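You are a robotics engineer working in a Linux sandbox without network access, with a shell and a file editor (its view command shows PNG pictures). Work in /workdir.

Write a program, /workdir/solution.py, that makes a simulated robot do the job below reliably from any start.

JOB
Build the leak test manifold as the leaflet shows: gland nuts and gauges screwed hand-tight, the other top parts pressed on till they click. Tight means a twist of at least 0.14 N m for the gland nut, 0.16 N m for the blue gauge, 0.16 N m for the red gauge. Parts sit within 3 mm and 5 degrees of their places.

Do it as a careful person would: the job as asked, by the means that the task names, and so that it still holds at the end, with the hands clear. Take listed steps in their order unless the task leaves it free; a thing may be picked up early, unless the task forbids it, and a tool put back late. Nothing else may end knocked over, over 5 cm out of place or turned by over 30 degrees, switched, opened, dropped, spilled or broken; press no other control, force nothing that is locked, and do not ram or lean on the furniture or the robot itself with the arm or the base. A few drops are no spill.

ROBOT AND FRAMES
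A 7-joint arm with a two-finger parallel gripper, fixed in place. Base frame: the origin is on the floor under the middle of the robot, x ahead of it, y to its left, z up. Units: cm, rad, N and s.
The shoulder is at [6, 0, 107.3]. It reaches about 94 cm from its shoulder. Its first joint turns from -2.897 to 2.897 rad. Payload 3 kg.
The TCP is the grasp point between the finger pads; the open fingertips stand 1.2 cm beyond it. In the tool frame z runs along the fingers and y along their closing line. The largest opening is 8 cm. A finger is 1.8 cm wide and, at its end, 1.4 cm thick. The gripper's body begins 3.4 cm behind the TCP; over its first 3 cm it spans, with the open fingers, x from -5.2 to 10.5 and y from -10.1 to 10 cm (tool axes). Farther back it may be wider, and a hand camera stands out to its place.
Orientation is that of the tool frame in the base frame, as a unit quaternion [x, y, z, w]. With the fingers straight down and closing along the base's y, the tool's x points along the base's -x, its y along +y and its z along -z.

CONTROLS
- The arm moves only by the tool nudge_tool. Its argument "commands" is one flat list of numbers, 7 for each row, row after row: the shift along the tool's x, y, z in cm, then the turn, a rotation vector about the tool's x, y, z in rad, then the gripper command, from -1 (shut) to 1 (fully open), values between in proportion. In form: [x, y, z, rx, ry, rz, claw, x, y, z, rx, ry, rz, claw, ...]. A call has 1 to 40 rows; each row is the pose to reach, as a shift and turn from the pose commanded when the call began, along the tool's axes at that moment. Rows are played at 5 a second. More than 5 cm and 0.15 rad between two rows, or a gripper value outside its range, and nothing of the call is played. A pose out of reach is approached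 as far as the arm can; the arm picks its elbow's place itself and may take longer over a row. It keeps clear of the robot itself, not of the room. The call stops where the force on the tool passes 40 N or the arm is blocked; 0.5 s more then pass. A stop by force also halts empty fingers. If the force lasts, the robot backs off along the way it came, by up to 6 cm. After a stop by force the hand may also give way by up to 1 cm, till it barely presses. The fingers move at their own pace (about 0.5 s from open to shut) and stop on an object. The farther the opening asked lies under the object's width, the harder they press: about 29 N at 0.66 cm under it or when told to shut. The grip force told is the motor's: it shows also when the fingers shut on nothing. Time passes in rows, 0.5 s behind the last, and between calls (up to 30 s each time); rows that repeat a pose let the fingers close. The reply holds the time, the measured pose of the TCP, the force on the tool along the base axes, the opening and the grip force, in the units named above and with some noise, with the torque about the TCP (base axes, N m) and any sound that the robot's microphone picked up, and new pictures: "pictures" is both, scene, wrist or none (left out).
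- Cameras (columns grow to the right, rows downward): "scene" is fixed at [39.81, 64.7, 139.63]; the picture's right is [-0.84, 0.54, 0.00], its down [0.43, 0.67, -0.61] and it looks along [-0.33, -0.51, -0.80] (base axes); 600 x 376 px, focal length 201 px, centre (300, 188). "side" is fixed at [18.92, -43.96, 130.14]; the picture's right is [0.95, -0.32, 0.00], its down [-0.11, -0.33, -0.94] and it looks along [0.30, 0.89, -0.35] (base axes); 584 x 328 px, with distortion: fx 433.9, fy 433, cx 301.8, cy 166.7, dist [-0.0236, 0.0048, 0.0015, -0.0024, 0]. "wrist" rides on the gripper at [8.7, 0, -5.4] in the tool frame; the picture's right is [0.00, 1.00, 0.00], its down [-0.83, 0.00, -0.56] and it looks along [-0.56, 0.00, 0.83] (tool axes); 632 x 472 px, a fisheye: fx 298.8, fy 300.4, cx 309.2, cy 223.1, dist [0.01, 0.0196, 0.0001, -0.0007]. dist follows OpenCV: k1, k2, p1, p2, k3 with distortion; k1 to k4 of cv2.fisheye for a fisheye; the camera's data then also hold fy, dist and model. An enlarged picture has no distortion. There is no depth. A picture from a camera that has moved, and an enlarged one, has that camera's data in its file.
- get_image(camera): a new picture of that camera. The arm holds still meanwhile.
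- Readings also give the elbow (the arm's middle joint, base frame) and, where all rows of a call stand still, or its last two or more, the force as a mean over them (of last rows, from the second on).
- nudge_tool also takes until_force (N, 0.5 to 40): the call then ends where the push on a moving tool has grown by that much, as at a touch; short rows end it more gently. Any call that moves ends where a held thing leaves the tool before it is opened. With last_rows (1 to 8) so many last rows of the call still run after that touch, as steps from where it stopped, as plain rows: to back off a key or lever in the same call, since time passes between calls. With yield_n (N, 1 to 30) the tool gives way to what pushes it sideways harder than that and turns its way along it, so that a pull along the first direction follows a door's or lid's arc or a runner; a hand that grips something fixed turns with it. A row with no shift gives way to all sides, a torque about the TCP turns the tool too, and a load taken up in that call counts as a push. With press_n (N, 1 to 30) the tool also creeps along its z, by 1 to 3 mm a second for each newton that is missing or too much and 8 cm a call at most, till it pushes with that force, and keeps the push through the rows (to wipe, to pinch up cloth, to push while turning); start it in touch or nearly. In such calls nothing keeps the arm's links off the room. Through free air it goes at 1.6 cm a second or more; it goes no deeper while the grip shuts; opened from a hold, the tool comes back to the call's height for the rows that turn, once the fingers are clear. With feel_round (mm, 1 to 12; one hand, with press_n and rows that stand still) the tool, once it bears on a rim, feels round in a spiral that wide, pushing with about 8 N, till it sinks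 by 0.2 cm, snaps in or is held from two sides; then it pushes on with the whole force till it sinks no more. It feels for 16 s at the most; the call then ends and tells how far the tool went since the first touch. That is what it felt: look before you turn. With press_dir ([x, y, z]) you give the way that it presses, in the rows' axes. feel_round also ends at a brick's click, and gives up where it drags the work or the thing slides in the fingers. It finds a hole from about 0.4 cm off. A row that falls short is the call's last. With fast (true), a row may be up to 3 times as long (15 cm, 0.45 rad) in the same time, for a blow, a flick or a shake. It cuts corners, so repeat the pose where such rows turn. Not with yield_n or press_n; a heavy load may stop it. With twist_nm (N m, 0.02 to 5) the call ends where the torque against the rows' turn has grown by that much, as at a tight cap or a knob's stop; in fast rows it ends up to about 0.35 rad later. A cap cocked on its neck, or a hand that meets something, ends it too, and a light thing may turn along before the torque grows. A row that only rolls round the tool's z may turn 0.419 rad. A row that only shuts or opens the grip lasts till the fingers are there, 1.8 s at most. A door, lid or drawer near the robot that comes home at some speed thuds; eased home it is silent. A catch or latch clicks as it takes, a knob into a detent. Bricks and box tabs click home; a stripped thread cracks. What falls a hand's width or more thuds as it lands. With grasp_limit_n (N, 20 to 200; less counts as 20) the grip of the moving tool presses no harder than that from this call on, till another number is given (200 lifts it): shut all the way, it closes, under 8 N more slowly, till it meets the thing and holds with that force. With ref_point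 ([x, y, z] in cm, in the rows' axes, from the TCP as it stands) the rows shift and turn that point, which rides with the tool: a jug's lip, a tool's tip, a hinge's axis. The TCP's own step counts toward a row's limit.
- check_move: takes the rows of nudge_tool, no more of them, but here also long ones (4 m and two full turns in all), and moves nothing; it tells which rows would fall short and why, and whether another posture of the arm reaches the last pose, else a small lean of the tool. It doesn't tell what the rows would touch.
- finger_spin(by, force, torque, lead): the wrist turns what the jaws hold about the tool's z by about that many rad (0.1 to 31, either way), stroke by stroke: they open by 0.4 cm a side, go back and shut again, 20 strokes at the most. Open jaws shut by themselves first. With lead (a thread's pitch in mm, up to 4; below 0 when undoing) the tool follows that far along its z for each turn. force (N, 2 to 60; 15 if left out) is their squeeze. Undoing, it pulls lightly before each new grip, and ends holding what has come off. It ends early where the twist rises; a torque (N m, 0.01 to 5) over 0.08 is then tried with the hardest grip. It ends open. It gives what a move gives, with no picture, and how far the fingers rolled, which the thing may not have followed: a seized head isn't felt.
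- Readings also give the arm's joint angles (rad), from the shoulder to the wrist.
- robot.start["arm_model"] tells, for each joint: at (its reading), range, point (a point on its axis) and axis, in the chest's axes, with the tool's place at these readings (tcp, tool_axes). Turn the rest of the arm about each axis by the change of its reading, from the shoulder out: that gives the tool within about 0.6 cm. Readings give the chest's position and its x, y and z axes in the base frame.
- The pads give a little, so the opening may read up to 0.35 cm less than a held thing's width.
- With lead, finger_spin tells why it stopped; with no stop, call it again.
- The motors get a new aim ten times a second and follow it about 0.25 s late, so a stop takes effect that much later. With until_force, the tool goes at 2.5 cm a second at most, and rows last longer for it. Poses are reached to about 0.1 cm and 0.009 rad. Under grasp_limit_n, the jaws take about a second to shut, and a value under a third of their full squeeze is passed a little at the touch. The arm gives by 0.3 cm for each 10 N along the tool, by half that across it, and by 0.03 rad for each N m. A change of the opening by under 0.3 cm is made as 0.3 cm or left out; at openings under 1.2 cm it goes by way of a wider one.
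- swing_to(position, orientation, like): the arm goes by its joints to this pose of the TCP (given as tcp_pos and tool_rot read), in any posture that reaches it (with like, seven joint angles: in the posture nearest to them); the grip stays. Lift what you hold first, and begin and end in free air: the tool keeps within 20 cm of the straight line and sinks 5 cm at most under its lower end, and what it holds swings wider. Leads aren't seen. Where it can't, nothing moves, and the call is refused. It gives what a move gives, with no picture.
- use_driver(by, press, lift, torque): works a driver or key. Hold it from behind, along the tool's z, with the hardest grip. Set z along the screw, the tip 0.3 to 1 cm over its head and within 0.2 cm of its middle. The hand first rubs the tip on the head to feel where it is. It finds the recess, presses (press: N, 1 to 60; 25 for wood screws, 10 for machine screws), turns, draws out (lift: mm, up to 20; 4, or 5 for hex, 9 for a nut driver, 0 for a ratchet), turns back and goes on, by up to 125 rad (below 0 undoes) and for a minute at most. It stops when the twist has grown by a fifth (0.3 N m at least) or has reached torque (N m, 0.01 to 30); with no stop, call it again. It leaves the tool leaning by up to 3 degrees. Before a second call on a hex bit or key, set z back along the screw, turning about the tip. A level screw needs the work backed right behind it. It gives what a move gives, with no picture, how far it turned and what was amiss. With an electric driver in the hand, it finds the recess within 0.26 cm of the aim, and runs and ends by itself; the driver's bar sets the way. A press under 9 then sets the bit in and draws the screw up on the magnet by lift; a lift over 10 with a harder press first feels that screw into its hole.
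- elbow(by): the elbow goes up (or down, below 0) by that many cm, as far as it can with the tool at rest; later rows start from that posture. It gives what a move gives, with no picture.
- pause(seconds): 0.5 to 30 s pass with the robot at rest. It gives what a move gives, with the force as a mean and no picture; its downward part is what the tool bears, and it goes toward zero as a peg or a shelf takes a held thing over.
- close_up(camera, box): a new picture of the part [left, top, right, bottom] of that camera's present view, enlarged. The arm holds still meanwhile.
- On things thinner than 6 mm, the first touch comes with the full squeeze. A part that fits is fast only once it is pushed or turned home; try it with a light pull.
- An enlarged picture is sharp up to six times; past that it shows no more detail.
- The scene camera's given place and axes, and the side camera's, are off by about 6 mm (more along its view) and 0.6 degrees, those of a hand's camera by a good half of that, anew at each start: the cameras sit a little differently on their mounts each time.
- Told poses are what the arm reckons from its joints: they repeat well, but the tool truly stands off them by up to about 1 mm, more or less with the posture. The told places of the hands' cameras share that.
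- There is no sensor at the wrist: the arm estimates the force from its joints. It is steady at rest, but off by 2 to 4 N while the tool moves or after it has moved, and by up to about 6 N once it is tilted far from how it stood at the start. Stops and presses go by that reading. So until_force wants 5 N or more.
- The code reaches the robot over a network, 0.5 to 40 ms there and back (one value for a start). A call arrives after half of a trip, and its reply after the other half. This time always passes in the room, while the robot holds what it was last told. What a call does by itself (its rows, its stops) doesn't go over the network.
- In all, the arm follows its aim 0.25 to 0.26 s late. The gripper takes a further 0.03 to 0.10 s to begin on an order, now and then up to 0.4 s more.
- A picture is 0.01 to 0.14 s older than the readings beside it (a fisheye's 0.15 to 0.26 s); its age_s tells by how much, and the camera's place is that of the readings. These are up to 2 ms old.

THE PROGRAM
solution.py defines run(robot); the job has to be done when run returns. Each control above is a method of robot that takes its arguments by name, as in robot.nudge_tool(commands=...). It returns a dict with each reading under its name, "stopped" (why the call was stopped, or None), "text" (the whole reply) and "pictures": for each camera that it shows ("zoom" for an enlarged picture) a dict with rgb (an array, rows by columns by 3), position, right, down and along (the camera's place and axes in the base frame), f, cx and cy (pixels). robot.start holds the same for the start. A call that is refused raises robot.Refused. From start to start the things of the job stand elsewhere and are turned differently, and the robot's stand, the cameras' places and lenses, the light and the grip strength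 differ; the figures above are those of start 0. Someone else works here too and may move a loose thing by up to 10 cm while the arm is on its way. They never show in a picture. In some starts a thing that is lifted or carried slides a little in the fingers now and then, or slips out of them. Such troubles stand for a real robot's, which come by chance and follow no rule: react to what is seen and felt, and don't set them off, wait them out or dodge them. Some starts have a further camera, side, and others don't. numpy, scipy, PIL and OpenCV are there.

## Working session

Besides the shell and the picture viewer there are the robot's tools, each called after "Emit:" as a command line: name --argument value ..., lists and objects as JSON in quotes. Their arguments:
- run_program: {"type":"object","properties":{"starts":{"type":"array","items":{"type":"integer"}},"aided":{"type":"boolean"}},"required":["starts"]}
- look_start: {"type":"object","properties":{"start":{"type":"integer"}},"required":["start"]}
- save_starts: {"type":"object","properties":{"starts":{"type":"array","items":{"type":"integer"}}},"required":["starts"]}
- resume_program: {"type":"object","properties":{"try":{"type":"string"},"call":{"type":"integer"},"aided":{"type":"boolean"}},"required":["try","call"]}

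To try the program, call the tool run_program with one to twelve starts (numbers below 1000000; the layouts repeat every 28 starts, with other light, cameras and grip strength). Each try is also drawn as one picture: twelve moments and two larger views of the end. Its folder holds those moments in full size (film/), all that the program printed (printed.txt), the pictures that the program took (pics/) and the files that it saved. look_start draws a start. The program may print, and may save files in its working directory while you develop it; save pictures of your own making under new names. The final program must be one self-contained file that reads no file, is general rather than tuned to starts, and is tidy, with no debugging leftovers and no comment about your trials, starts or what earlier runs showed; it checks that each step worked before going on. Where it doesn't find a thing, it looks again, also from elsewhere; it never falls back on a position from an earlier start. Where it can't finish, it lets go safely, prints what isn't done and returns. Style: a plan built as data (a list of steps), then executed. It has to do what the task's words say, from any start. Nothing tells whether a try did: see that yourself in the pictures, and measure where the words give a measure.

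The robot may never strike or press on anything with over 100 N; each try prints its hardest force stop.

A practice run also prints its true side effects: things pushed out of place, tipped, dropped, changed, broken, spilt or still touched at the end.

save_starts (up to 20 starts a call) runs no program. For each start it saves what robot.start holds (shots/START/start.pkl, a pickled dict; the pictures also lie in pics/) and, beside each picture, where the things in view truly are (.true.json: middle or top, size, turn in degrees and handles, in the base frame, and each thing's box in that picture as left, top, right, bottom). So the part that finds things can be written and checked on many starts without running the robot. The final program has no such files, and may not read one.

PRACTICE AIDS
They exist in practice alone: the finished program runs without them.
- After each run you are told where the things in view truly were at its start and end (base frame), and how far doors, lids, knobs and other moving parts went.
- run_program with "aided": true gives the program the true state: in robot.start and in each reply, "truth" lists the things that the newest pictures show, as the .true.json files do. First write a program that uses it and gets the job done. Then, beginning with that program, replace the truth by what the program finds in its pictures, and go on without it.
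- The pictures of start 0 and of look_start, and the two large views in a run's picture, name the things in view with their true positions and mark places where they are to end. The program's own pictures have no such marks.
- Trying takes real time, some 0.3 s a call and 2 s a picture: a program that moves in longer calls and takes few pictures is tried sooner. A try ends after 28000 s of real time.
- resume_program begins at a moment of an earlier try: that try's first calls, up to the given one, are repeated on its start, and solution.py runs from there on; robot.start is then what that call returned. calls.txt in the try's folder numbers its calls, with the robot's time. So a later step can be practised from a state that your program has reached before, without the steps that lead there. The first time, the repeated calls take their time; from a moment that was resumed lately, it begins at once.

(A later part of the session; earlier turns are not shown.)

```bash
cd /workdir; python3 -c "
import cv2, numpy as np, pickle, json
ims=[]
for s in range(32):
    d=pickle.load(open(f'shots/{s}/start.pkl','rb'))
    p=d['pictures']['wrist']; im=p['rgb'][...,::-1]
    print(s, im.shape[:2], p['f'], p['cx'],p['cy'], p['dist'], im[440:460,250:380].reshape(-1,3).mean(0).round(), [int(q['rgb'].mean()) for q in d['pictures'].values()])
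    o=cv2.resize(im,(300,224),interpolation=cv2.INTER_AREA)
    cv2.putText(o,str(s),(3,18),0,.6,(0,255,255),2); ims.append(o)
cv2.imwrite('pics/m.png',np.vstack([np.hstack(ims[k*5:k*5+5]) for k in range(6)]))
" | awk 'NR<=32'
```

```text
0 (472, 632) 298.8 309.2 223.1 [ 0.01    0.0196  0.0001 -0.0007] [140. 142. 135.] [117, 100, 124]
1 (472, 632) 298.8 309.2 223.1 [ 0.01    0.0196  0.0001 -0.0007] [147. 152. 154.] [113, 112, 109]
2 (472, 632) 298.8 309.2 223.1 [ 0.01    0.0196  0.0001 -0.0007] [116. 133. 144.] [140, 130, 127]
3 (472, 632) 298.8 309.2 223.1 [ 0.01    0.0196  0.0001 -0.0007] [161. 164. 162.] [124, 123, 95]
4 (472, 632) 298.8 309.2 223.1 [ 0.01    0.0196  0.0001 -0.0007] [125. 132. 135.] [117, 107, 123]
5 (472, 632) 298.8 309.2 223.1 [ 0.01    0.0196  0.0001 -0.0007] [114. 136. 155.] [115, 99, 97]
6 (472, 632) 298.8 309.2 223.1 [ 0.01    0.0196  0.0001 -0.0007] [136. 144. 146.] [119, 105, 119]
7 (472, 632) 298.8 309.2 223.1 [ 0.01    0.0196  0.0001 -0.0007] [ 98. 106. 106.] [115, 115, 112]
8 (472, 632) 298.8 309.2 223.1 [ 0.01    0.0196  0.0001 -0.0007] [152. 162. 164.] [131, 106, 128]
9 (472, 632) 298.8 309.2 223.1 [ 0.01    0.0196  0.0001 -0.0007] [158. 157. 151.] [110, 114, 114]
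10 (472, 632) 298.8 309.2 223.1 [ 0.01    0.0196  0.0001 -0.0007] [168. 173. 176.] [119, 129, 117]
11 (472, 632) 298.8 309.2 223.1 [ 0.01    0.0196  0.0001 -0.0007] [106. 119. 129.] [198, 106, 110]
12 (472, 632) 298.8 309.2 223.1 [ 0.01    0.0196  0.0001 -0.0007] [80. 85. 95.] [116, 113, 121]
13 (472, 632) 298.8 309.2 223.1 [ 0.01    0.0196  0.0001 -0.0007] [143. 148. 146.] [110, 106, 114]
14 (472, 632) 298.8 309.2 223.1 [ 0.01    0.0196  0.0001 -0.0007] [ 98. 103. 109.] [99, 93, 123]
15 (472, 632) 298.8 309.2 223.1 [ 0.01    0.0196  0.0001 -0.0007] [136. 145. 148.] [117, 107, 125]
16 (472, 632) 298.8 309.2 223.1 [ 0.01    0.0196  0.0001 -0.0007] [168. 170. 167.] [117, 117, 118]
17 (472, 632) 298.8 309.2 223.1 [ 0.01    0.0196  0.0001 -0.0007] [152. 161. 163.] [120, 117, 107]
18 (472, 632) 298.8 309.2 223.1 [ 0.01    0.0196  0.0001 -0.0007] [173. 180. 178.] [100, 123, 132]
19 (472, 632) 298.8 309.2 223.1 [ 0.01    0.0196  0.0001 -0.0007] [126. 132. 132.] [112, 102, 118]
20 (472, 632) 298.8 309.2 223.1 [ 0.01    0.0196  0.0001 -0.0007] [107. 127. 144.] [120, 121, 121]
21 (472, 632) 298.8 309.2 223.1 [ 0.01    0.0196  0.0001 -0.0007] [218. 225. 223.] [124, 118, 110]
22 (472, 632) 298.8 309.2 223.1 [ 0.01    0.0196  0.0001 -0.0007] [118. 132. 137.] [118, 115, 129]
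23 (472, 632) 298.8 309.2 223.1 [ 0.01    0.0196  0.0001 -0.0007] [132. 142. 144.] [121, 111, 118]
24 (472, 632) 298.8 309.2 223.1 [ 0.01    0.0196  0.0001 -0.0007] [157. 176. 184.] [129, 116, 128]
25 (472, 632) 298.8 309.2 223.1 [ 0.01    0.0196  0.0001 -0.0007] [126. 140. 148.] [115, 106, 127]
26 (472, 632) 298.8 309.2 223.1 [ 0.01    0.0196  0.0001 -0.0007] [174. 189. 195.] [114, 113, 127]
27 (472, 632) 298.8 309.2 223.1 [ 0.01    0.0196  0.0001 -0.0007] [147. 157. 157.] [111, 114, 119]
28 (472, 632) 298.8 309.2 223.1 [ 0.01    0.0196  0.0001 -0.0007] [158. 161. 161.] [114, 116, 125]
29 (472, 632) 298.8 309.2 223.1 [ 0.01    0.0196  0.0001 -0.0007] [116. 139. 155.] [119, 119, 129]
30 (472, 632) 298.8 309.2 223.1 [ 0.01    0.0196  0.0001 -0.0007] [109. 148. 171.] [107, 108, 108]
31 (472, 632) 298.8 309.2 223.1 [ 0.01    0.0196  0.0001 -0.0007] [142. 147. 145.] [113, 101, 115]
```

View /workdir/pics/m.png

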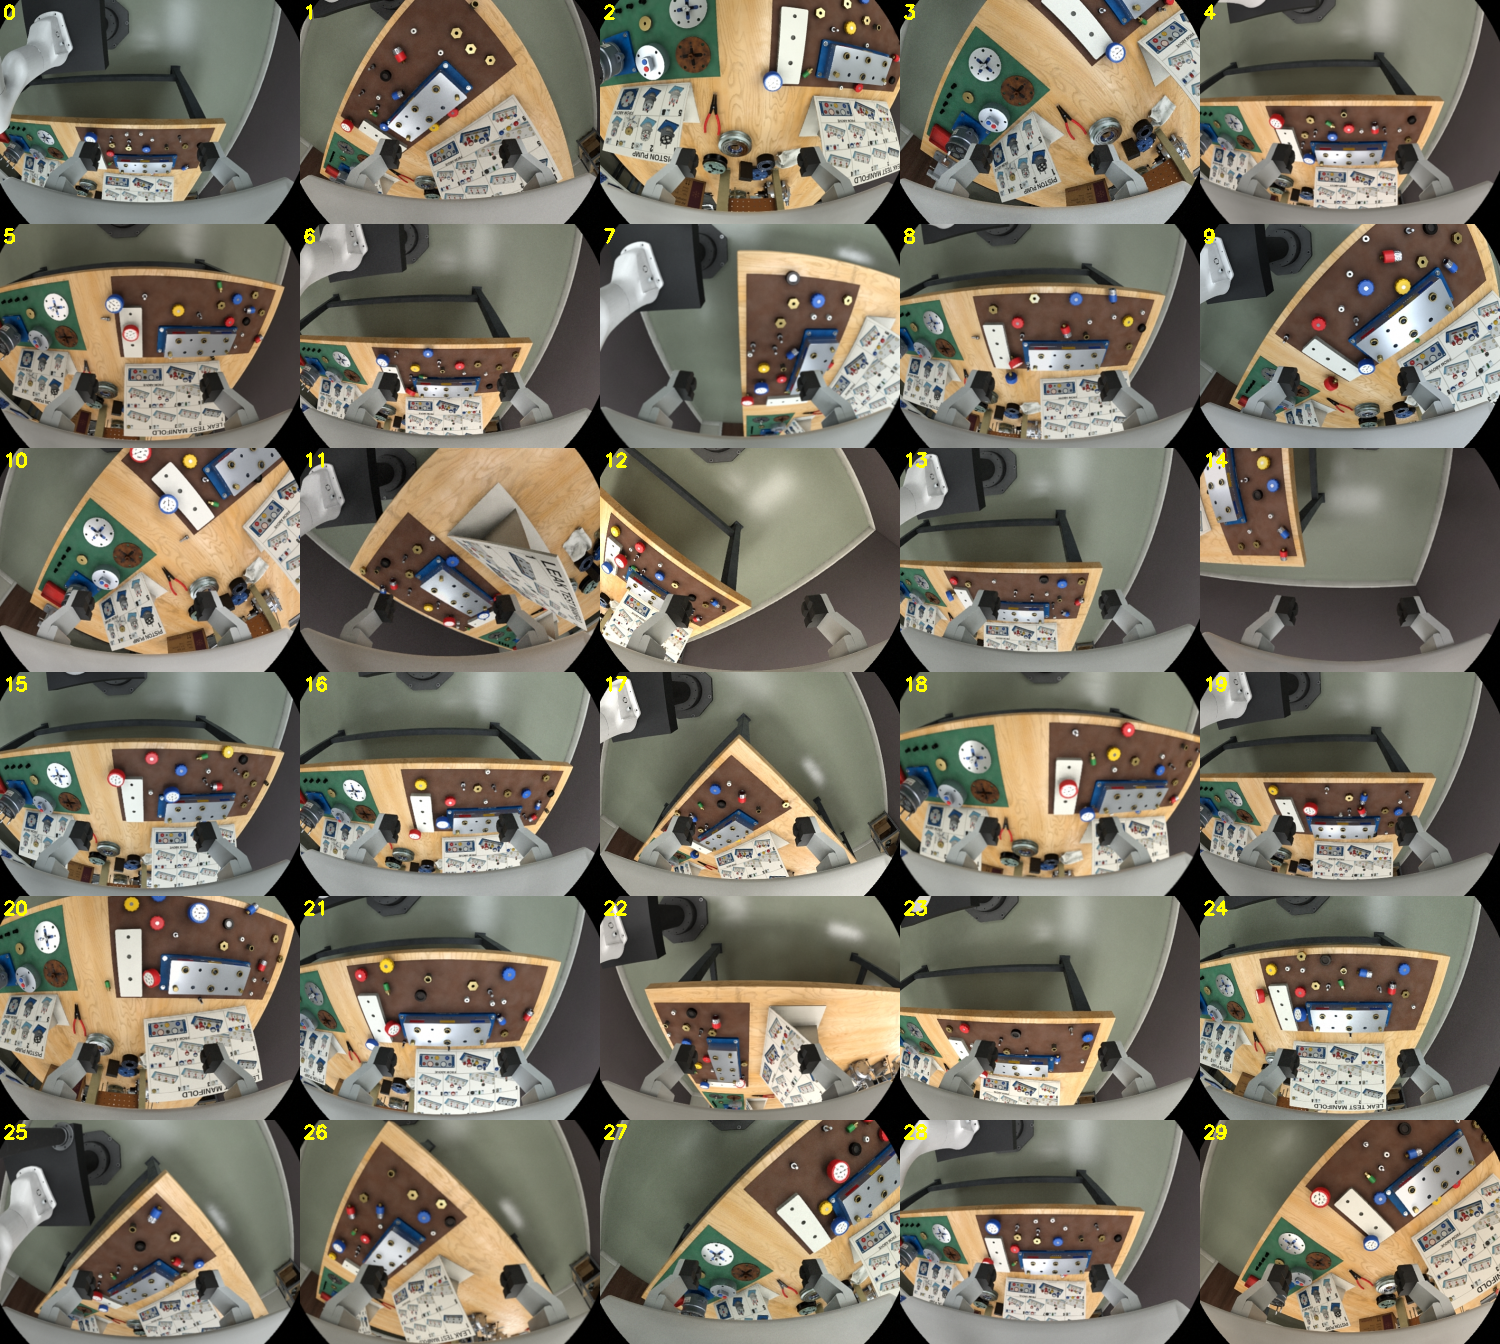

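```bash
cd /workdir
cat > dev/p0_geometry.py <<'E'
import cv2
import numpy as np
from scipy import ndimage
from scipy.optimize import least_squares
from scipy.spatial.transform import Rotation

UP = np.array([0.0, 0.0, 1.0])


def unit(v):
    v = np.asarray(v, float)
    return v / np.maximum(np.linalg.norm(v, axis=-1, keepdims=True), 1e-9)


def dot(a, b):
    return np.sum(a * b, axis=-1)


def turn(vector):
    """Rotation matrix of a rotation vector."""
    return Rotation.from_rotvec(vector).as_matrix()


def heading(angle):
    return np.array([np.cos(angle), np.sin(angle), 0.0])


def wrap(angle, period=2 * np.pi):
    return (angle + period / 2) % period - period / 2


def angle_between(a, b):
    return np.arccos(np.clip(dot(unit(a), unit(b)), -1.0, 1.0))


def swing(a, b):
    """The shortest rotation vector that takes direction a to direction b."""
    return unit(np.cross(a, b)) * angle_between(a, b)


def hand_down(yaw, lean=0.0):
    """Tool axes with the camera looking toward yaw; lean > 0 lifts the camera's side."""
    c, s = np.cos(yaw), np.sin(yaw)
    return np.array([[-c, -s, 0.0], [-s, c, 0.0], [0.0, 0.0, -1.0]]) @ turn([0.0, lean, 0.0])


class View:
    """A picture with its camera; mount corrects the told place of the hand's camera."""

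    def __init__(self, picture, mount=None):
        self.picture = picture
        self.rgb = picture["rgb"]
        self.set_mount(np.zeros(6) if mount is None else mount)

    def set_mount(self, mount):
        told = np.array([self.picture[k] for k in ("right", "down", "along")], float).T
        self.origin = np.asarray(self.picture["position"], float) + told @ mount[:3]
        self.axes = told @ turn(mount[3:])

    def project(self, points):
        pic = self.picture
        q = (np.asarray(points, float) - self.origin) @ self.axes
        depth = np.maximum(q[..., 2], 1e-3)
        x, y = q[..., 0] / depth, q[..., 1] / depth
        r2 = x * x + y * y
        if pic.get("model") == "fisheye":
            r = np.sqrt(r2) + 1e-9
            t = np.arctan(r)
            scale = t * np.polyval([*pic["dist"][::-1], 1.0], t * t) / r
            x, y = x * scale, y * scale
        elif "dist" in pic:
            k1, k2, p1, p2, k3 = pic["dist"]
            scale = np.polyval([k3, k2, k1, 1.0], np.minimum(r2, 2.0))
            x, y = (x * scale + 2 * p1 * x * y + p2 * (r2 + 2 * x * x),
                    y * scale + p1 * (r2 + 2 * y * y) + 2 * p2 * x * y)
        return np.stack([x * pic["f"] + pic["cx"], y * pic.get("fy", pic["f"]) + pic["cy"]], -1)
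E
cat > dev/p1_arm.py <<'E'


class Arm:
    """The robot's moves, given as poses of the TCP in the base frame."""

    def __init__(self, robot):
        self.robot = robot
        self.state = robot.start
        self.opening = 8.0
        self.mount = np.zeros(6)
        model = robot.start["arm_model"]
        points, axes = np.array(model["point"]), np.array(model["axis"])
        tool = np.array(model["tool_axes"]).T
        self.shoulder = points[0] + robot.start["chest position"]
        self.upper = np.linalg.norm(points[3] - points[1])
        self.fore = np.linalg.norm(points[4] - points[3])
        self.fore_skew = angle_between(points[4] - points[3], axes[4])
        wrist = (points[5] - model["tcp"]) @ tool
        self.hand_length, self.wrist_offset = -wrist[2], np.hypot(wrist[0], wrist[1])
        self.roll_zero = wrap(model["at"][6] - np.arctan2(-wrist[1], wrist[0]))
        self.ranges = np.array(model["range"])
        self.lens = robot.start["pictures"]["wrist"]
        camera = View(self.lens)
        self.camera_at = (camera.origin - self.position) @ tool
        self.camera_axes = tool.T @ camera.axes

    @property
    def position(self):
        return np.array(self.state["tcp_pos"], float)

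    @property
    def axes(self):
        return Rotation.from_quat(self.state["tool_rot"]).as_matrix()

    def posture(self, position, axes):
        """Elbow-up posture for poses: elbow, wrist, stretch left, wrist bend and wrist roll."""
        z = axes[..., 2]
        fore_axis = unit(position - self.hand_length * z - self.shoulder)
        for _ in range(5):
            back = -unit(fore_axis - dot(fore_axis, z)[..., None] * z)
            wrist = position - self.hand_length * z + self.wrist_offset * back
            span = np.linalg.norm(wrist - self.shoulder, axis=-1)
            out = unit(wrist - self.shoulder)
            over = unit(UP - out[..., 2:] * out)
            cosine = (span ** 2 + self.fore ** 2 - self.upper ** 2) / (2 * span * self.fore)
            dip = np.arccos(np.clip(cosine, -1.0, 1.0))[..., None]
            elbow = wrist - self.fore * (np.cos(dip) * out - np.sin(dip) * over)
            fore_axis = np.cos(dip + self.fore_skew) * out - np.sin(dip + self.fore_skew) * over
        roll = self.roll_zero + np.arctan2(-dot(back, axes[..., 1]), dot(back, axes[..., 0]))
        middle = self.ranges[6].mean()
        return dict(elbow=elbow, wrist=wrist, stretch=self.upper + self.fore - span, span=span,
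                    bend=angle_between(fore_axis, z), roll=middle + wrap(roll - middle))

    def nudge(self, rows, **options):
        claw = self.opening / 4.0 - 1.0
        flat = [float(v) for row in rows for v in (*row, claw)]
        self.state = self.robot.nudge_tool(commands=flat, **options)
        return self.state

    def rows(self, poses):
        """Poses as shifts and turns from the present one."""
        p0, r0 = self.position, self.axes
        return [[*((p - p0) @ r0), *Rotation.from_matrix(r0.T @ r).as_rotvec()] for p, r in poses]

    def path(self, position, axes, step):
        """Poses to a goal; far goals are reached round the shoulder, with the wrist's roll in its range."""
        p0, r0 = self.position, self.axes
        lean = swing(r0[:, 2], axes[:, 2])
        rest = (turn(lean) @ r0).T @ axes
        spin = np.arctan2(rest[1, 0], rest[0, 0])
        a, b = p0 - self.shoulder, position - self.shoulder
        sweep = wrap(np.arctan2(b[1], b[0]) - np.arctan2(a[1], a[0]))
        rolled = self.posture(position, axes)["roll"] - self.state["joint angles"][6]
        spin += 2 * np.pi * np.round((rolled - sweep - spin) / (2 * np.pi))
        length = max(np.linalg.norm(b - a), abs(sweep) * max(np.hypot(*a[:2]), np.hypot(*b[:2])))
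        count = int(np.ceil(max(length / step, np.hypot(np.linalg.norm(lean), spin) / 0.13, 1)))
        poses = []
        for t in np.arange(1, count + 1) / count:
            p = p0 + t * (position - p0)
            if abs(sweep) > 0.3:
                radius = (1 - t) * np.hypot(*a[:2]) + t * np.hypot(*b[:2])
                p[:2] = (self.shoulder + radius * heading(np.arctan2(a[1], a[0]) + t * sweep))[:2]
            poses.append((p, turn(t * lean) @ r0 @ turn([0.0, 0.0, t * spin])))
        return poses

    def move(self, position, axes=None, step=3.5, rest=0, **options):
        poses = self.path(np.asarray(position, float), self.axes if axes is None else axes, step)
        poses += poses[-1:] * rest
        for first in range(0, len(poses), 20):
            self.nudge(self.rows(poses[first:first + 20]), **options)
            if self.state["stopped"]:
                break
        return self.state

    def camera(self):
        """The hand's camera where it is told to be now, without a picture."""
        axes = self.axes @ self.camera_axes
        return View(dict(self.lens, position=self.position + self.axes @ self.camera_at,
                         right=axes[:, 0], down=axes[:, 1], along=axes[:, 2]), self.mount)

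    def look(self):
        return View(self.robot.get_image(camera="wrist")["pictures"]["wrist"], self.mount)

    def zoom(self, points, margin=6.0):
        """An enlarged picture that holds these points."""
        pixels = self.camera().project(points).reshape(-1, 2)
        size = np.array(self.lens["rgb"].shape[1::-1])
        half = np.clip(np.ptp(pixels, axis=0).max() / 2 + margin, size[0] / 12, size[1] / 2 - 1)
        middle = np.clip((pixels.min(0) + pixels.max(0)) / 2, half, size - half)
        box = [int(round(v)) for v in (*(middle - half), *(middle + half))]
        return View(self.robot.close_up(camera="wrist", box=box)["pictures"]["zoom"], self.mount)
E
cat > dev/build.sh <<'E'
#!/bin/bash
cd /workdir; cat dev/p[0-9]*.py > dev/lib.py; cat dev/lib.py "$@" > solution.py; python3 -m py_compile solution.py
E
chmod +x dev/build.sh
cat > dev/e1.py <<'E'

import pickle, time
def run(robot):
    a = Arm(robot)
    log = open('log.txt', 'w')
    print(a.upper, a.fore, a.fore_skew, a.hand_length, a.wrist_offset, a.roll_zero, a.camera_at, a.camera_axes, file=log)
    C = np.array([60., 36., 88.])
    a.move([45, 36, 119], hand_down(0))
    out = []
    t0 = time.time()
    for yaw, lean, dist in [(0, .6, 22), (0, 0, 22), (np.pi/2, .3, 22), (-np.pi/2, .3, 22), (np.pi, .3, 22), (np.pi, -.1, 22),(0,-.3,22)]:
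        R = hand_down(yaw, lean)
        cam = R @ a.camera_axes
        for dy in (-7, 7):
            c = C + [0, dy, 0]
            p = c - dist * cam[:, 2] - R @ a.camera_at
            if dy < 0: a.move(a.position * [1, 1, 0] + [0, 0, 112], a.axes); a.move(p * [1, 1, 0] + [0, 0, 112], R)
            a.move(p, R, rest=2)
            ps = a.posture(p, R)
            print(np.round(p, 2), a.state['tcp_pos'], np.round(Rotation.from_matrix(R.T @ a.axes).as_rotvec(), 4), a.state['joint angles'], round(float(ps['bend']), 2), round(float(ps['roll']), 2), ps['elbow'].round(), a.state['elbow'], a.state['stopped'], file=log)
            v = a.zoom([c + [x, y, 0] for x in (-6, 6) for y in (-8, 8)])
            out.append((a.state, v.picture))
    print(time.time() - t0, file=log)
    for p, lean in [((84, 20, 100), 0), ((90, 20, 100), -.5), ((96, 20, 100), -.8)]:
        poses = a.path(np.array(p, float), hand_down(0.2, lean), 30)[-1:]
        r = robot.check_move(commands=[float(v) for v in a.rows(poses)[0]] + [1.])
        print(r, a.posture(*poses[0]), file=log)
    pickle.dump(out, open('views.pkl', 'wb'))
E
dev/build.sh dev/e1.py
```

```text
(no output)
```

Emit:
run_program --starts '[0]'

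```text
start 0: the program ran to its end; ended at 66 s after 49 calls; force stops 0; side effects: none; picture: runs/008_start0/film.png
truly, at the start (base frame, cm): valve seat middle [39.3, 29.7, 84.8], turned -33.0 degrees; valve spindle middle [41.4, 23.0, 85.9], turned -52.0 degrees; valve seat middle [42.2, 40.1, 84.8], turned 101.0 degrees; valve spindle middle [43.2, 30.3, 85.9], turned -176.0 degrees; valve seat middle [38.9, 35.5, 84.8], turned -112.0 degrees; valve spindle middle [41.0, 51.4, 85.9], turned 91.0 degrees; gauze strainer middle [46.7, 46.5, 85.3], turned 13.0 degrees; gland nut middle [47.8, 29.8, 84.9], turned -47.0 degrees; gland nut middle [47.0, 55.0, 84.9], turned -91.0 degrees; gland nut middle [46.2, 22.5, 84.9], turned -120.0 degrees; sight ring middle [47.3, 62.5, 84.9], turned -175.0 degrees; safety vent middle [61.3, 19.2, 84.9], turned 47.0 degrees; blue gauge middle [40.0, 14.7, 86.4], turned 130.0 degrees; red gauge middle [59.8, 7.2, 86.4], turned -16.0 degrees; blue coupler middle [65.4, 58.5, 85.4], turned -47.0 degrees; red coupler middle [67.7, 42.2, 85.6], turned 48.0 degrees
truly, at the end (base frame, cm): valve seat middle [39.3, 29.7, 84.8], turned -33.0 degrees; valve spindle middle [41.4, 23.0, 85.9], turned -52.0 degrees; valve seat middle [42.2, 40.1, 84.8], turned 101.0 degrees; valve spindle middle [43.2, 30.3, 85.9], turned -176.0 degrees; valve seat middle [38.9, 35.5, 84.8], turned -112.0 degrees; valve spindle middle [41.0, 51.4, 85.9], turned 91.0 degrees; gauze strainer middle [46.7, 46.5, 85.3], turned 13.0 degrees; gland nut middle [47.8, 29.8, 84.9], turned -47.0 degrees; gland nut middle [47.0, 55.0, 84.9], turned -91.0 degrees; gland nut middle [46.2, 22.5, 84.9], turned -120.0 degrees; sight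 ring middle [47.3, 62.5, 84.9], turned -175.0 degrees; safety vent middle [61.3, 19.2, 84.9], turned 47.0 degrees; blue gauge middle [40.0, 14.7, 86.4], turned 130.0 degrees; red gauge middle [59.8, 7.2, 86.4], turned -16.0 degrees; blue coupler middle [65.4, 58.5, 85.4], turned -47.0 degrees; red coupler middle [67.7, 42.2, 85.6], turned 48.0 degrees
```

```bash
cd /workdir; cat runs/008_start0/log.txt; python3 -c "
import pickle,cv2,numpy as np
o=pickle.load(open('runs/008_start0/views.pkl','rb'))
ims=[cv2.resize(p['rgb'][...,::-1],(400,400),interpolation=cv2.INTER_AREA) for s,p in o]
print([p['f'] for s,p in o])
cv2.imwrite('pics/m.png',np.vstack([np.hstack([ims[i] for i in r]) for r in ([0,1,2,4],[6,8,10,13])]))"
```

```text
32.66117266725124 39.27275264098507 0.21161146808300083 20.697578999999998 8.808325670739533 0.0008375133036730986 [ 8.65334   0.021414 -5.434958] [[ 4.85650000e-04 -8.27550380e-01 -5.61462770e-01]
 [ 1.00007559e+00  5.57540000e-04 -9.62200000e-05]
 [ 3.68020000e-04 -5.61387920e-01  8.27534830e-01]]
[ 64.16  28.98 100.63] [64.16, 28.88, 100.64] [-0.0051  0.003  -0.0037] [0.476, 0.833, -0.173, 0.962, 0.333, 1.923, 0.346] 1.91 0.4 [ 33.  11. 123.] [32.3, 12.01, 122.52] None
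[ 64.16  42.98 100.63] [64.03, 34.89, 100.55] [-0.0006  0.003   0.0019] [0.438, 1.075, 0.031, 0.534, 0.26, 2.068, 0.524] 2.06 0.62 [ 37.  18. 114.] [34.61, 13.71, 115.1] None
[ 56.3   28.98 100.77] [56.31, 28.91, 100.71] [0.    0.    0.002] [0.562, 0.162, -0.042, 2.033, 0.009, 0.946, 0.517] 0.95 0.52 [ 17.   7. 137.] [17.39, 6.81, 137.21] None
[ 56.3   42.98 100.77] [56.26, 42.99, 100.71] [0.006 0.004 0.   ] [0.677, 0.401, 0.035, 1.682, -0.017, 1.063, 0.719] 1.06 0.71 [ 21.  13. 133.] [21.4, 12.71, 133.18] None
[ 60.02  29.24 101.29] [60.04, 29.18, 101.27] [ 0.     0.001 -0.   ] [0.51, 0.344, 0.065, 1.737, -0.288, 1.241, -0.88] 1.24 -0.89 [ 22.  10. 134.] [21.83, 9.5, 134.3] None
[ 60.02  43.24 101.29] [60.09, 43.24, 101.26] [-0.0012 -0.0006 -0.0016] [0.654, 0.651, 0.119, 1.251, -0.29, 1.461, -0.75] 1.45 -0.78 [ 25.  17. 128.] [25.81, 16.4, 127.51] None
[ 59.98  28.76 101.29] [59.99, 28.73, 101.28] [-0.004  -0.0006 -0.002 ] [0.559, 0.194, -0.131, 2.014, 0.4, 0.843, 1.747] 0.84 1.77 [ 19.   6. 137.] [18.5, 6.6, 136.69] None
[ 59.98  42.76 101.29] [59.97, 42.81, 101.3] [0.0056 0.001  0.0008] [0.733, 0.4, -0.124, 1.726, 0.384, 0.88, 1.967] 0.86 2.0 [ 22.  12. 133.] [21.4, 12.5, 133.23] None
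[ 59.76  29.02 101.29] [59.77, 29.04, 101.29] [ 0.0014 -0.0029  0.0043] [0.408, 0.145, 0.11, 2.122, -0.272, 0.634, -2.424] 0.63 -2.44 [ 17.   6. 137.] [17.32, 5.81, 137.42] None
[ 59.76  43.02 101.29] [59.8, 43.07, 101.28] [-0.0026  0.003   0.0037] [0.609, 0.375, 0.112, 1.78, -0.342, 0.785, -2.211] 0.77 -2.25 [ 21.  12. 134.] [21.21, 11.7, 133.68] None
[ 64.96  29.02 100.34] [64.99, 28.86, 100.26] [-0.0079 -0.004   0.0024] [0.374, 0.447, 0.086, 1.609, 0.002, 1.183, -2.686] 1.18 -2.71 [ 25.   9. 132.] [25.41, 8.4, 132.19] None
[ 64.96  43.02 100.34] [64.94, 43.06, 100.36] [ 0.0037  0.004  -0.0062] [0.52, 0.709, 0.147, 1.19, -0.037, 1.323, -2.501] 1.33 -2.54 [ 28.  16. 126.] [28.59, 14.31, 125.99] None
[52.69 28.98 99.11] [52.72, 28.83, 99.1] [ 0.0037  0.0029 -0.0026] [0.635, 0.016, -0.063, 2.351, -0.312, 0.546, 0.819] 0.54 0.82 [ 13.   5. 139.] [13.3, 4.8, 138.8] None
[52.69 42.98 99.11] [52.65, 43.03, 99.14] [0.     0.0009 0.    ] [0.826, 0.253, -0.051, 2.014, -0.314, 0.682, 1.005] 0.68 1.02 [ 17.  11. 136.] [17.08, 11.38, 135.8] None
33.1734721660614
{'stopped': None, 'text': 'would fall short: row 1 (row 1: the arm is stretched; short by 1.3 cm and 0.017 rad; no clear posture reaches the last pose from here; it does with the tool turned by [0.436, -0.297, 0.0] rad about the base axes)', 'would fall short': 'row 1 (row 1: the arm is stretched; short by 1.3 cm and 0.017 rad; no clear posture reaches the last pose from here; it does with the tool turned by [0.436, -0.297, 0.0] rad about the base axes)', 'pictures': {}} {'elbow': array([ 38.07212605,   8.22951025, 113.48008884]), 'wrist': array([ 75.46743008,  17.81325548, 120.697579  ]), 'stretch': np.float64(-1.021149371623352), 'span': np.float64(72.95507467985966), 'bend': np.float64(1.5440139779042563), 'roll': np.float64(0.05171990012311101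)}
{'stopped': None, 'text': 'every row is in reach', 'every row is in reach': '', 'pictures': {}} {'elbow': array([ 35.11923575,   7.00164753, 120.32607204]), 'wrist': array([ 72.79945988,  16.04882337, 113.94654081]), 'stretch': np.float64(2.9142090582395497), 'span': np.float64(69.01971624999676), 'bend': np.float64(0.6964620278970423), 'roll': np.float64(0.05253850973273133)}
{'stopped': None, 'text': 'every row is in reach', 'every row is in reach': '', 'pictures': {}} {'elbow': array([ 37.44026869,   7.00363472, 112.70763584]), 'wrist': array([ 75.51207626,  15.4724019 , 108.10692381]), 'stretch': np.float64(0.7181827892952697), 'span': np.float64(71.21574251894104), 'bend': np.float64(0.4420504169339921), 'roll': np.float64(0.04251759914146458)}
[800.5, 788.5, 661.4, 662.0, 817.2, 812.5, 816.7, 817.2, 727.7, 732.6, 640.7, 644.4, 606.6, 610.3]
```

View /workdir/pics/m.png

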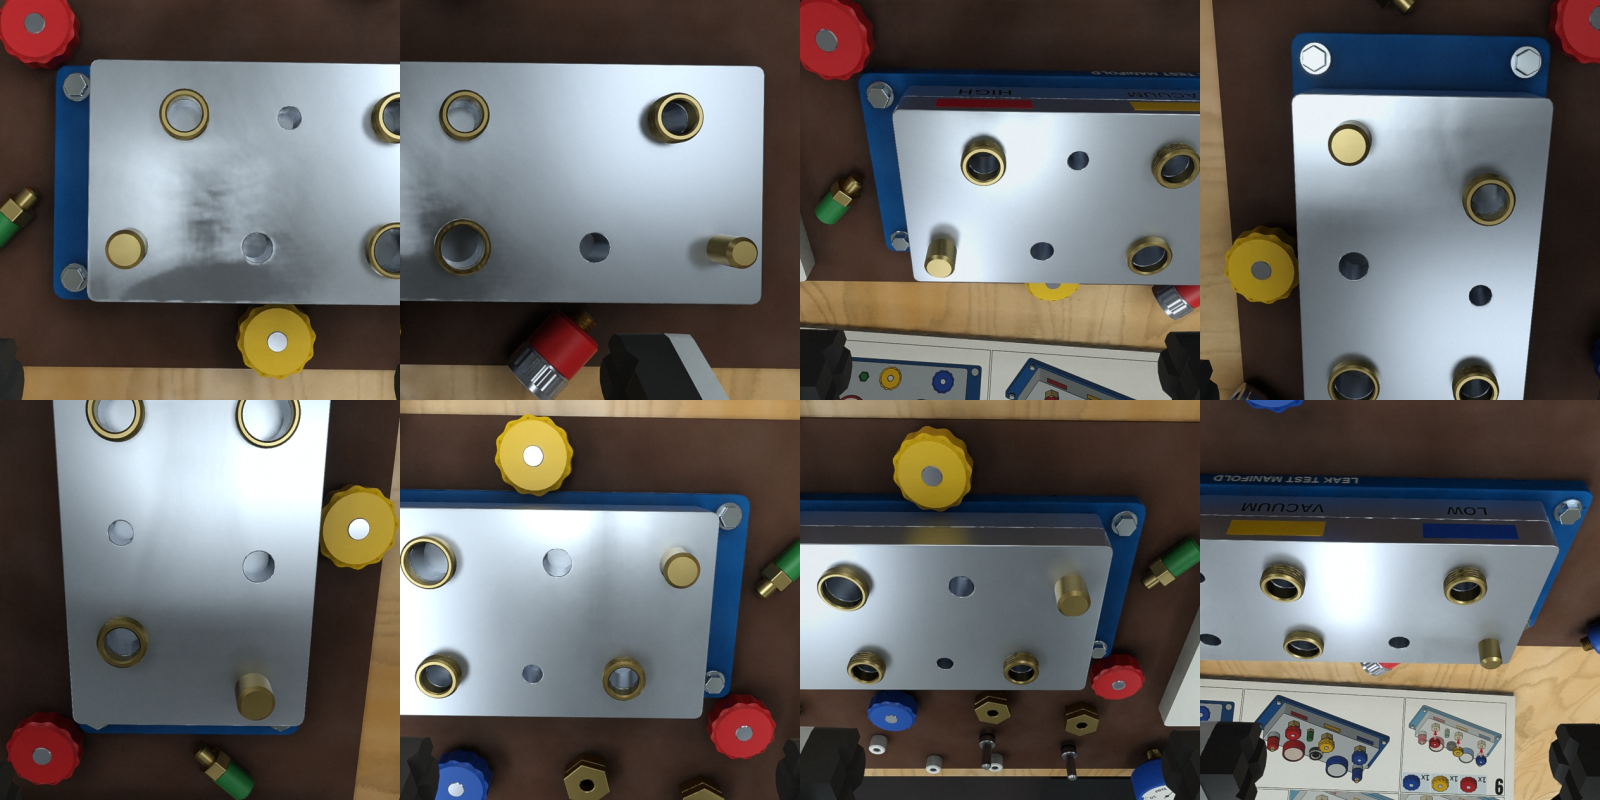

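```bash
cd /workdir; cat > dev/g1.py <<'E'
from lib import *
import pickle
o=pickle.load(open('../runs/008_start0/views.pkl','rb'))
V=[View(p) for s,p in o]
rows=[]
for z in (88.,):
  for ks in ((0,1),(6,7),(10,11)):
    x,y=np.meshgrid(np.arange(52,68,.025),np.arange(52,20,-.025),indexing='ij'); x=x[::-1]
    P=np.stack([x,y,0*x+z],-1); im=0
    for k in ks:
        u=V[k].project(P).astype('f4'); a=cv2.remap(V[k].rgb,u[...,0],u[...,1],cv2.INTER_LINEAR); im=np.where(a.sum(-1,keepdims=True)>0,a,im)
    im=np.ascontiguousarray(im[...,::-1].astype('u1'))
    for g in range(22,52,2): cv2.putText(im,str(g),(int((52-g)*40),12),0,.4,(0,255,0)); cv2.line(im,(int((52-g)*40),0),(int((52-g)*40),640),(0,255,0),1)
    for g in range(52,68,2): cv2.putText(im,str(g),(0,int((68-g)*40)),0,.4,(0,255,0)); cv2.line(im,(0,int((68-g)*40)),(1280,int((68-g)*40)),(0,255,0),1)
    rows.append(im[40:600])
cv2.imwrite('../pics/m.png',np.vstack([rows[0],rows[2]]))
E
cd dev; python3 g1.py
```

```text
(no output)
```

View /workdir/pics/m.png

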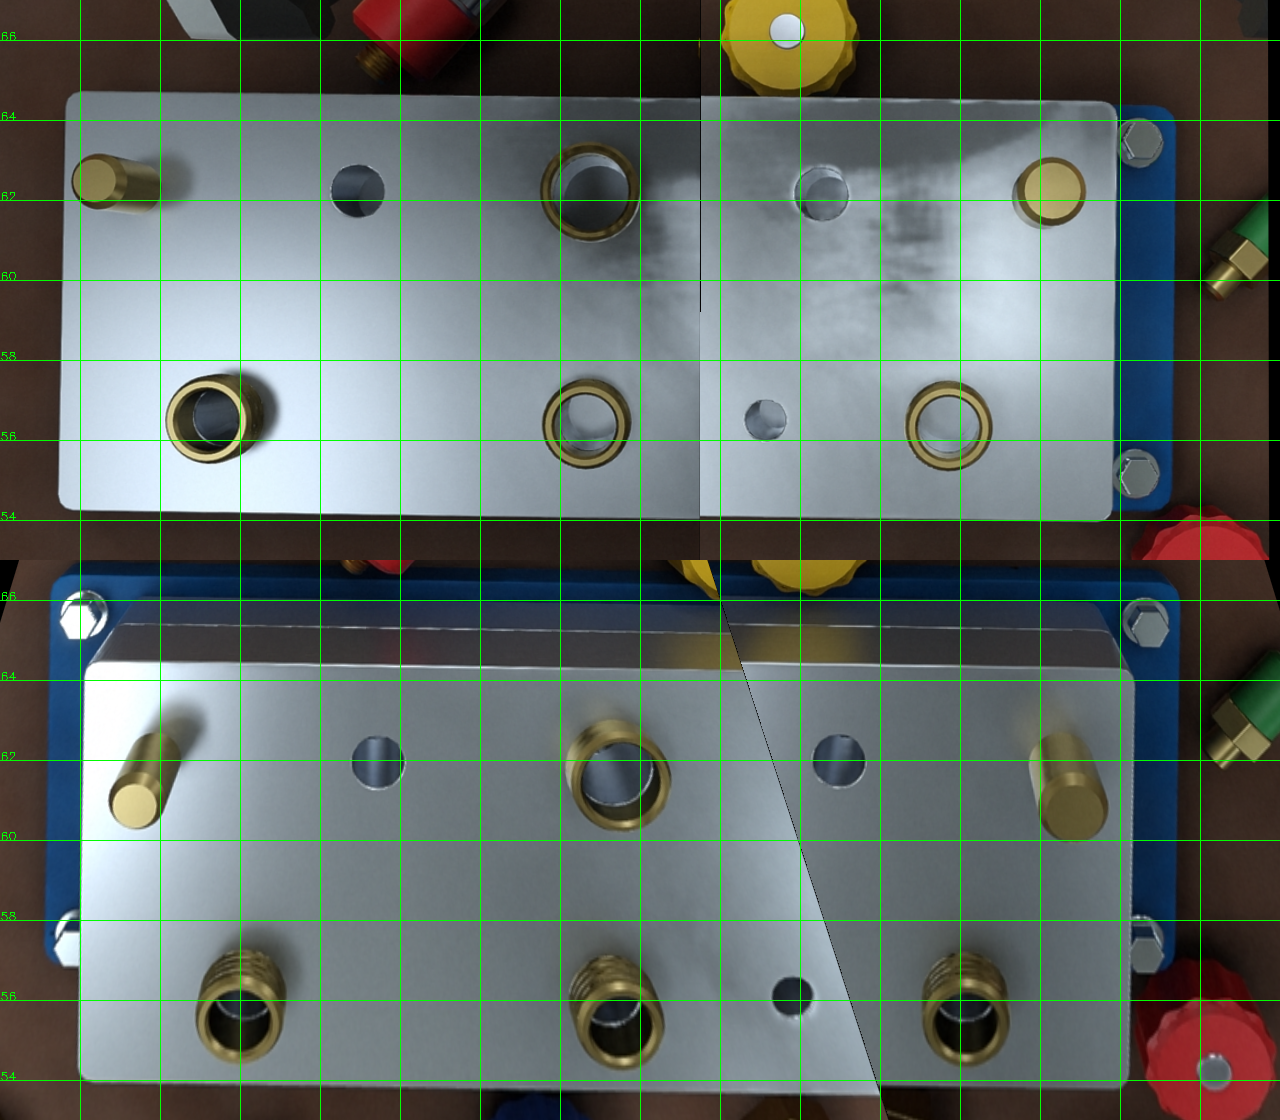

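```bash
cd /workdir; cat > dev/g2.py <<'E'
from lib import *
import pickle
o=pickle.load(open('../runs/008_start0/views.pkl','rb'))
V=[View(p) for s,p in o]
for v in V: v.img=cv2.GaussianBlur(np.log(v.rgb.astype('f4')+12),(0,0),.8)
G=dict(x=59.2,y=37.0,z=88.2,yaw=-1.58,L=13.0,W=5.15,
 u1=-9,v1=-3,u2=0,v2=-3,u3=9,v3=-3,hb=.8,rbi=.76,rbo=1.0,uv=4.5,vv=-3,rv=.5,
 ug1=-5.7,vg1=2.8,ug2=5.7,vg2=2.8,rg=.66,us=0,vs=2.8,hs=.5,rsi=.95,rso=1.2,un1=-11.3,vn1=2.8,hn1=1.4,rn1=.5,un2=11.3,vn2=2.8,hn2=1.4,rn2=.66)
names=list(G); x0=np.r_[np.zeros(6),[G[k] for k in names]]
a=np.linspace(0,2*np.pi,40,endpoint=False)
def curves(x):
    g=dict(zip(names,x[6:])); P=[];T=[];I=[]
    def circ(u,v,h,r):
        P.append(np.c_[u+r*np.cos(a),v+r*np.sin(a),h+0*a]); T.append(np.c_[-np.sin(a),np.cos(a),0*a]); I.append(np.full(40,len(I)))
    for k in '123': circ(g['u'+k],g['v'+k],g['hb'],g['rbi'])
    circ(g['uv'],g['vv'],0,g['rv'])
    for k in '12': circ(g['ug'+k],g['vg'+k],0,g['rg']); circ(g['un'+k],g['vn'+k],g['hn'+k],g['rn'+k])
    circ(g['us'],g['vs'],g['hs'],g['rsi'])
    t=np.linspace(-.9,.9,40)
    for s in (-1,1):
        P.append(np.c_[t*g['L'],s*g['W']+0*t,0*t]); T.append(np.c_[1+0*t,0*t,0*t]); I.append(np.full(40,len(I)))
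        P.append(np.c_[s*g['L']+0*t,t*g['W'],0*t]); T.append(np.c_[0*t,1+0*t,0*t]); I.append(np.full(40,len(I)))
    R=turn([0,0,g['yaw']])
    return np.vstack(P)@R.T+[g['x'],g['y'],g['z']], np.vstack(T)@R.T, np.concatenate(I)
def match(x,reach):
    P,T,I=curves(x); out=[]
    for v in V:
        v.set_mount(x[:6]); u=v.project(P); t=unit(v.project(P+.01*T)-u); n=np.c_[t[:,1],-t[:,0]]
        s=np.arange(-reach-1,reach+1.01,.5)
        q=(u[:,None]+s[None,:,None]*n[:,None]).astype('f4')
        pr=cv2.remap(v.img,q[...,0],q[...,1],cv2.INTER_LINEAR,borderMode=cv2.BORDER_REPLICATE)
        g=np.linalg.norm(pr[:,2:]-pr[:,:-2],axis=-1); w=g*np.exp(-.5*(s[1:-1]/reach)**2)
        k=w[:,1:-1].argmax(1)+1; i=np.arange(len(k)); A,B,C=g[i,k-1],g[i,k],g[i,k+1]
        d=s[1:-1][k]+.5*np.clip((A-C)/(2*(A-2*B+C)-1e-9),-1,1)
        ok=(B>.04)&(u.min(1)>reach+2)&(u.max(1)<630-reach)
        out.append((ok,(u+d[:,None]*n)[ok],n[ok]))
    return out
def res(x,M,ex=None):
    P,T,I=curves(x); r=[]
    for k,(v,(ok,q,n)) in enumerate(zip(V,M)):
        v.set_mount(x[:6]); r.append(dot(v.project(P[ok]+(0 if ex is None else ex[k]))-q,n))
    return np.concatenate(r)
x=x0.copy()
for reach in (24,20,14,10,8,6,4,4,3,3):
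    M=match(x,reach); free=np.arange(len(x)) if reach<12 else np.arange(12)
    def f(y):
        z=x.copy(); z[free]=y; return res(z,M)
    s=least_squares(f,x[free],loss='cauchy',f_scale=max(.7,reach/6),x_scale='jac',max_nfev=15); x[free]=s.x
    print(reach,np.median(abs(s.fun)).round(2),end='; ')
print(x[:6].round(4)); print({k:round(float(v),3) for k,v in zip(names,x[6:])})
# per-view shifts
ex=np.zeros((len(V),3))
for reach in (4,3,2):
    s=least_squares(lambda y:np.r_[res(np.r_[x[:10],y[:len(x)-10]],M,y[len(x)-10:].reshape(-1,3)),y[len(x)-10:]*20],np.r_[x[10:],ex.ravel()],loss='cauchy',f_scale=.5,x_scale='jac',max_nfev=15)
    x[10:]=s.x[:len(x)-10]; ex=s.x[len(x)-10:].reshape(-1,3)
print(np.median(abs(s.fun))); print(ex.round(3).T);print({k:round(float(v),3) for k,v in zip(names,x[6:])})
ims=[]
for k in (0,2,6,11):
    im=np.ascontiguousarray(V[k].rgb[...,::-1]); P,T,I=curves(x)
    for u in V[k].project(P+ex[k]): cv2.circle(im,tuple((u*16).round().astype(int)),8,(0,0,255),-1,cv2.LINE_AA,4)
    ims.append(im)
cv2.imwrite('../pics/m.png',np.vstack([np.hstack(ims[:2]),np.hstack(ims[2:])]))
E
cd dev; time python3 g2.py
```

```text
24 2.08; 20 1.96; 14 1.85; 10 0.95; 8 0.85; 6 0.81; 4 0.77; 4 0.78; 3 0.74; 3 0.73; [-0.3015 -0.0808 -0.143  -0.0089  0.004  -0.0138]
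{'x': 59.391, 'y': 37.009, 'z': 88.469, 'yaw': -1.572, 'L': 13.038, 'W': 5.172, 'u1': -8.971, 'v1': -2.815, 'u2': -0.006, 'v2': -2.817, 'u3': 8.99, 'v3': -2.771, 'hb': 0.75, 'rbi': 0.767, 'rbo': -67025784025987.13, 'uv': 4.51, 'vv': -2.789, 'rv': 0.501, 'ug1': -5.779, 'vg1': 2.777, 'ug2': 5.804, 'vg2': 2.781, 'rg': 0.649, 'us': 0.005, 'vs': 2.787, 'hs': 0.522, 'rsi': 0.959, 'rso': 59366439587396.79, 'un1': -11.27, 'vn1': 2.787, 'hn1': 1.532, 'rn1': 0.502, 'un2': 11.317, 'vn2': 2.846, 'hn2': 1.453, 'rn2': 0.69}
0.5476634109883481
[[ 0.006 -0.001  0.036  0.023 -0.01  -0.021 -0.012  0.005  0.013  0.017
  -0.031  0.011  0.059  0.064]
 [-0.009 -0.012 -0.047 -0.026 -0.006  0.011 -0.035  0.024 -0.062 -0.022
   0.048  0.044 -0.091 -0.065]
 [ 0.02   0.057 -0.027 -0.128 -0.022  0.012 -0.01   0.014  0.03   0.013
   0.008  0.032 -0.071 -0.026]]
{'x': 59.391, 'y': 37.009, 'z': 88.469, 'yaw': -1.572, 'L': 13.017, 'W': 5.167, 'u1': -8.965, 'v1': -2.82, 'u2': -0.014, 'v2': -2.804, 'u3': 8.952, 'v3': -2.762, 'hb': 0.734, 'rbi': 0.756, 'rbo': -258023385451411.6, 'uv': 4.492, 'vv': -2.785, 'rv': 0.496, 'ug1': -5.769, 'vg1': 2.784, 'ug2': 5.78, 'vg2': 2.784, 'rg': 0.646, 'us': -0.002, 'vs': 2.797, 'hs': 0.513, 'rsi': 0.943, 'rso': 87520662468647.0, 'un1': -11.249, 'vn1': 2.789, 'hn1': 1.519, 'rn1': 0.499, 'un2': 11.287, 'vn2': 2.855, 'hn2': 1.464, 'rn2': 0.694}
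real	0m4.607s
user	0m8.747s
sys	0m0.120s
```

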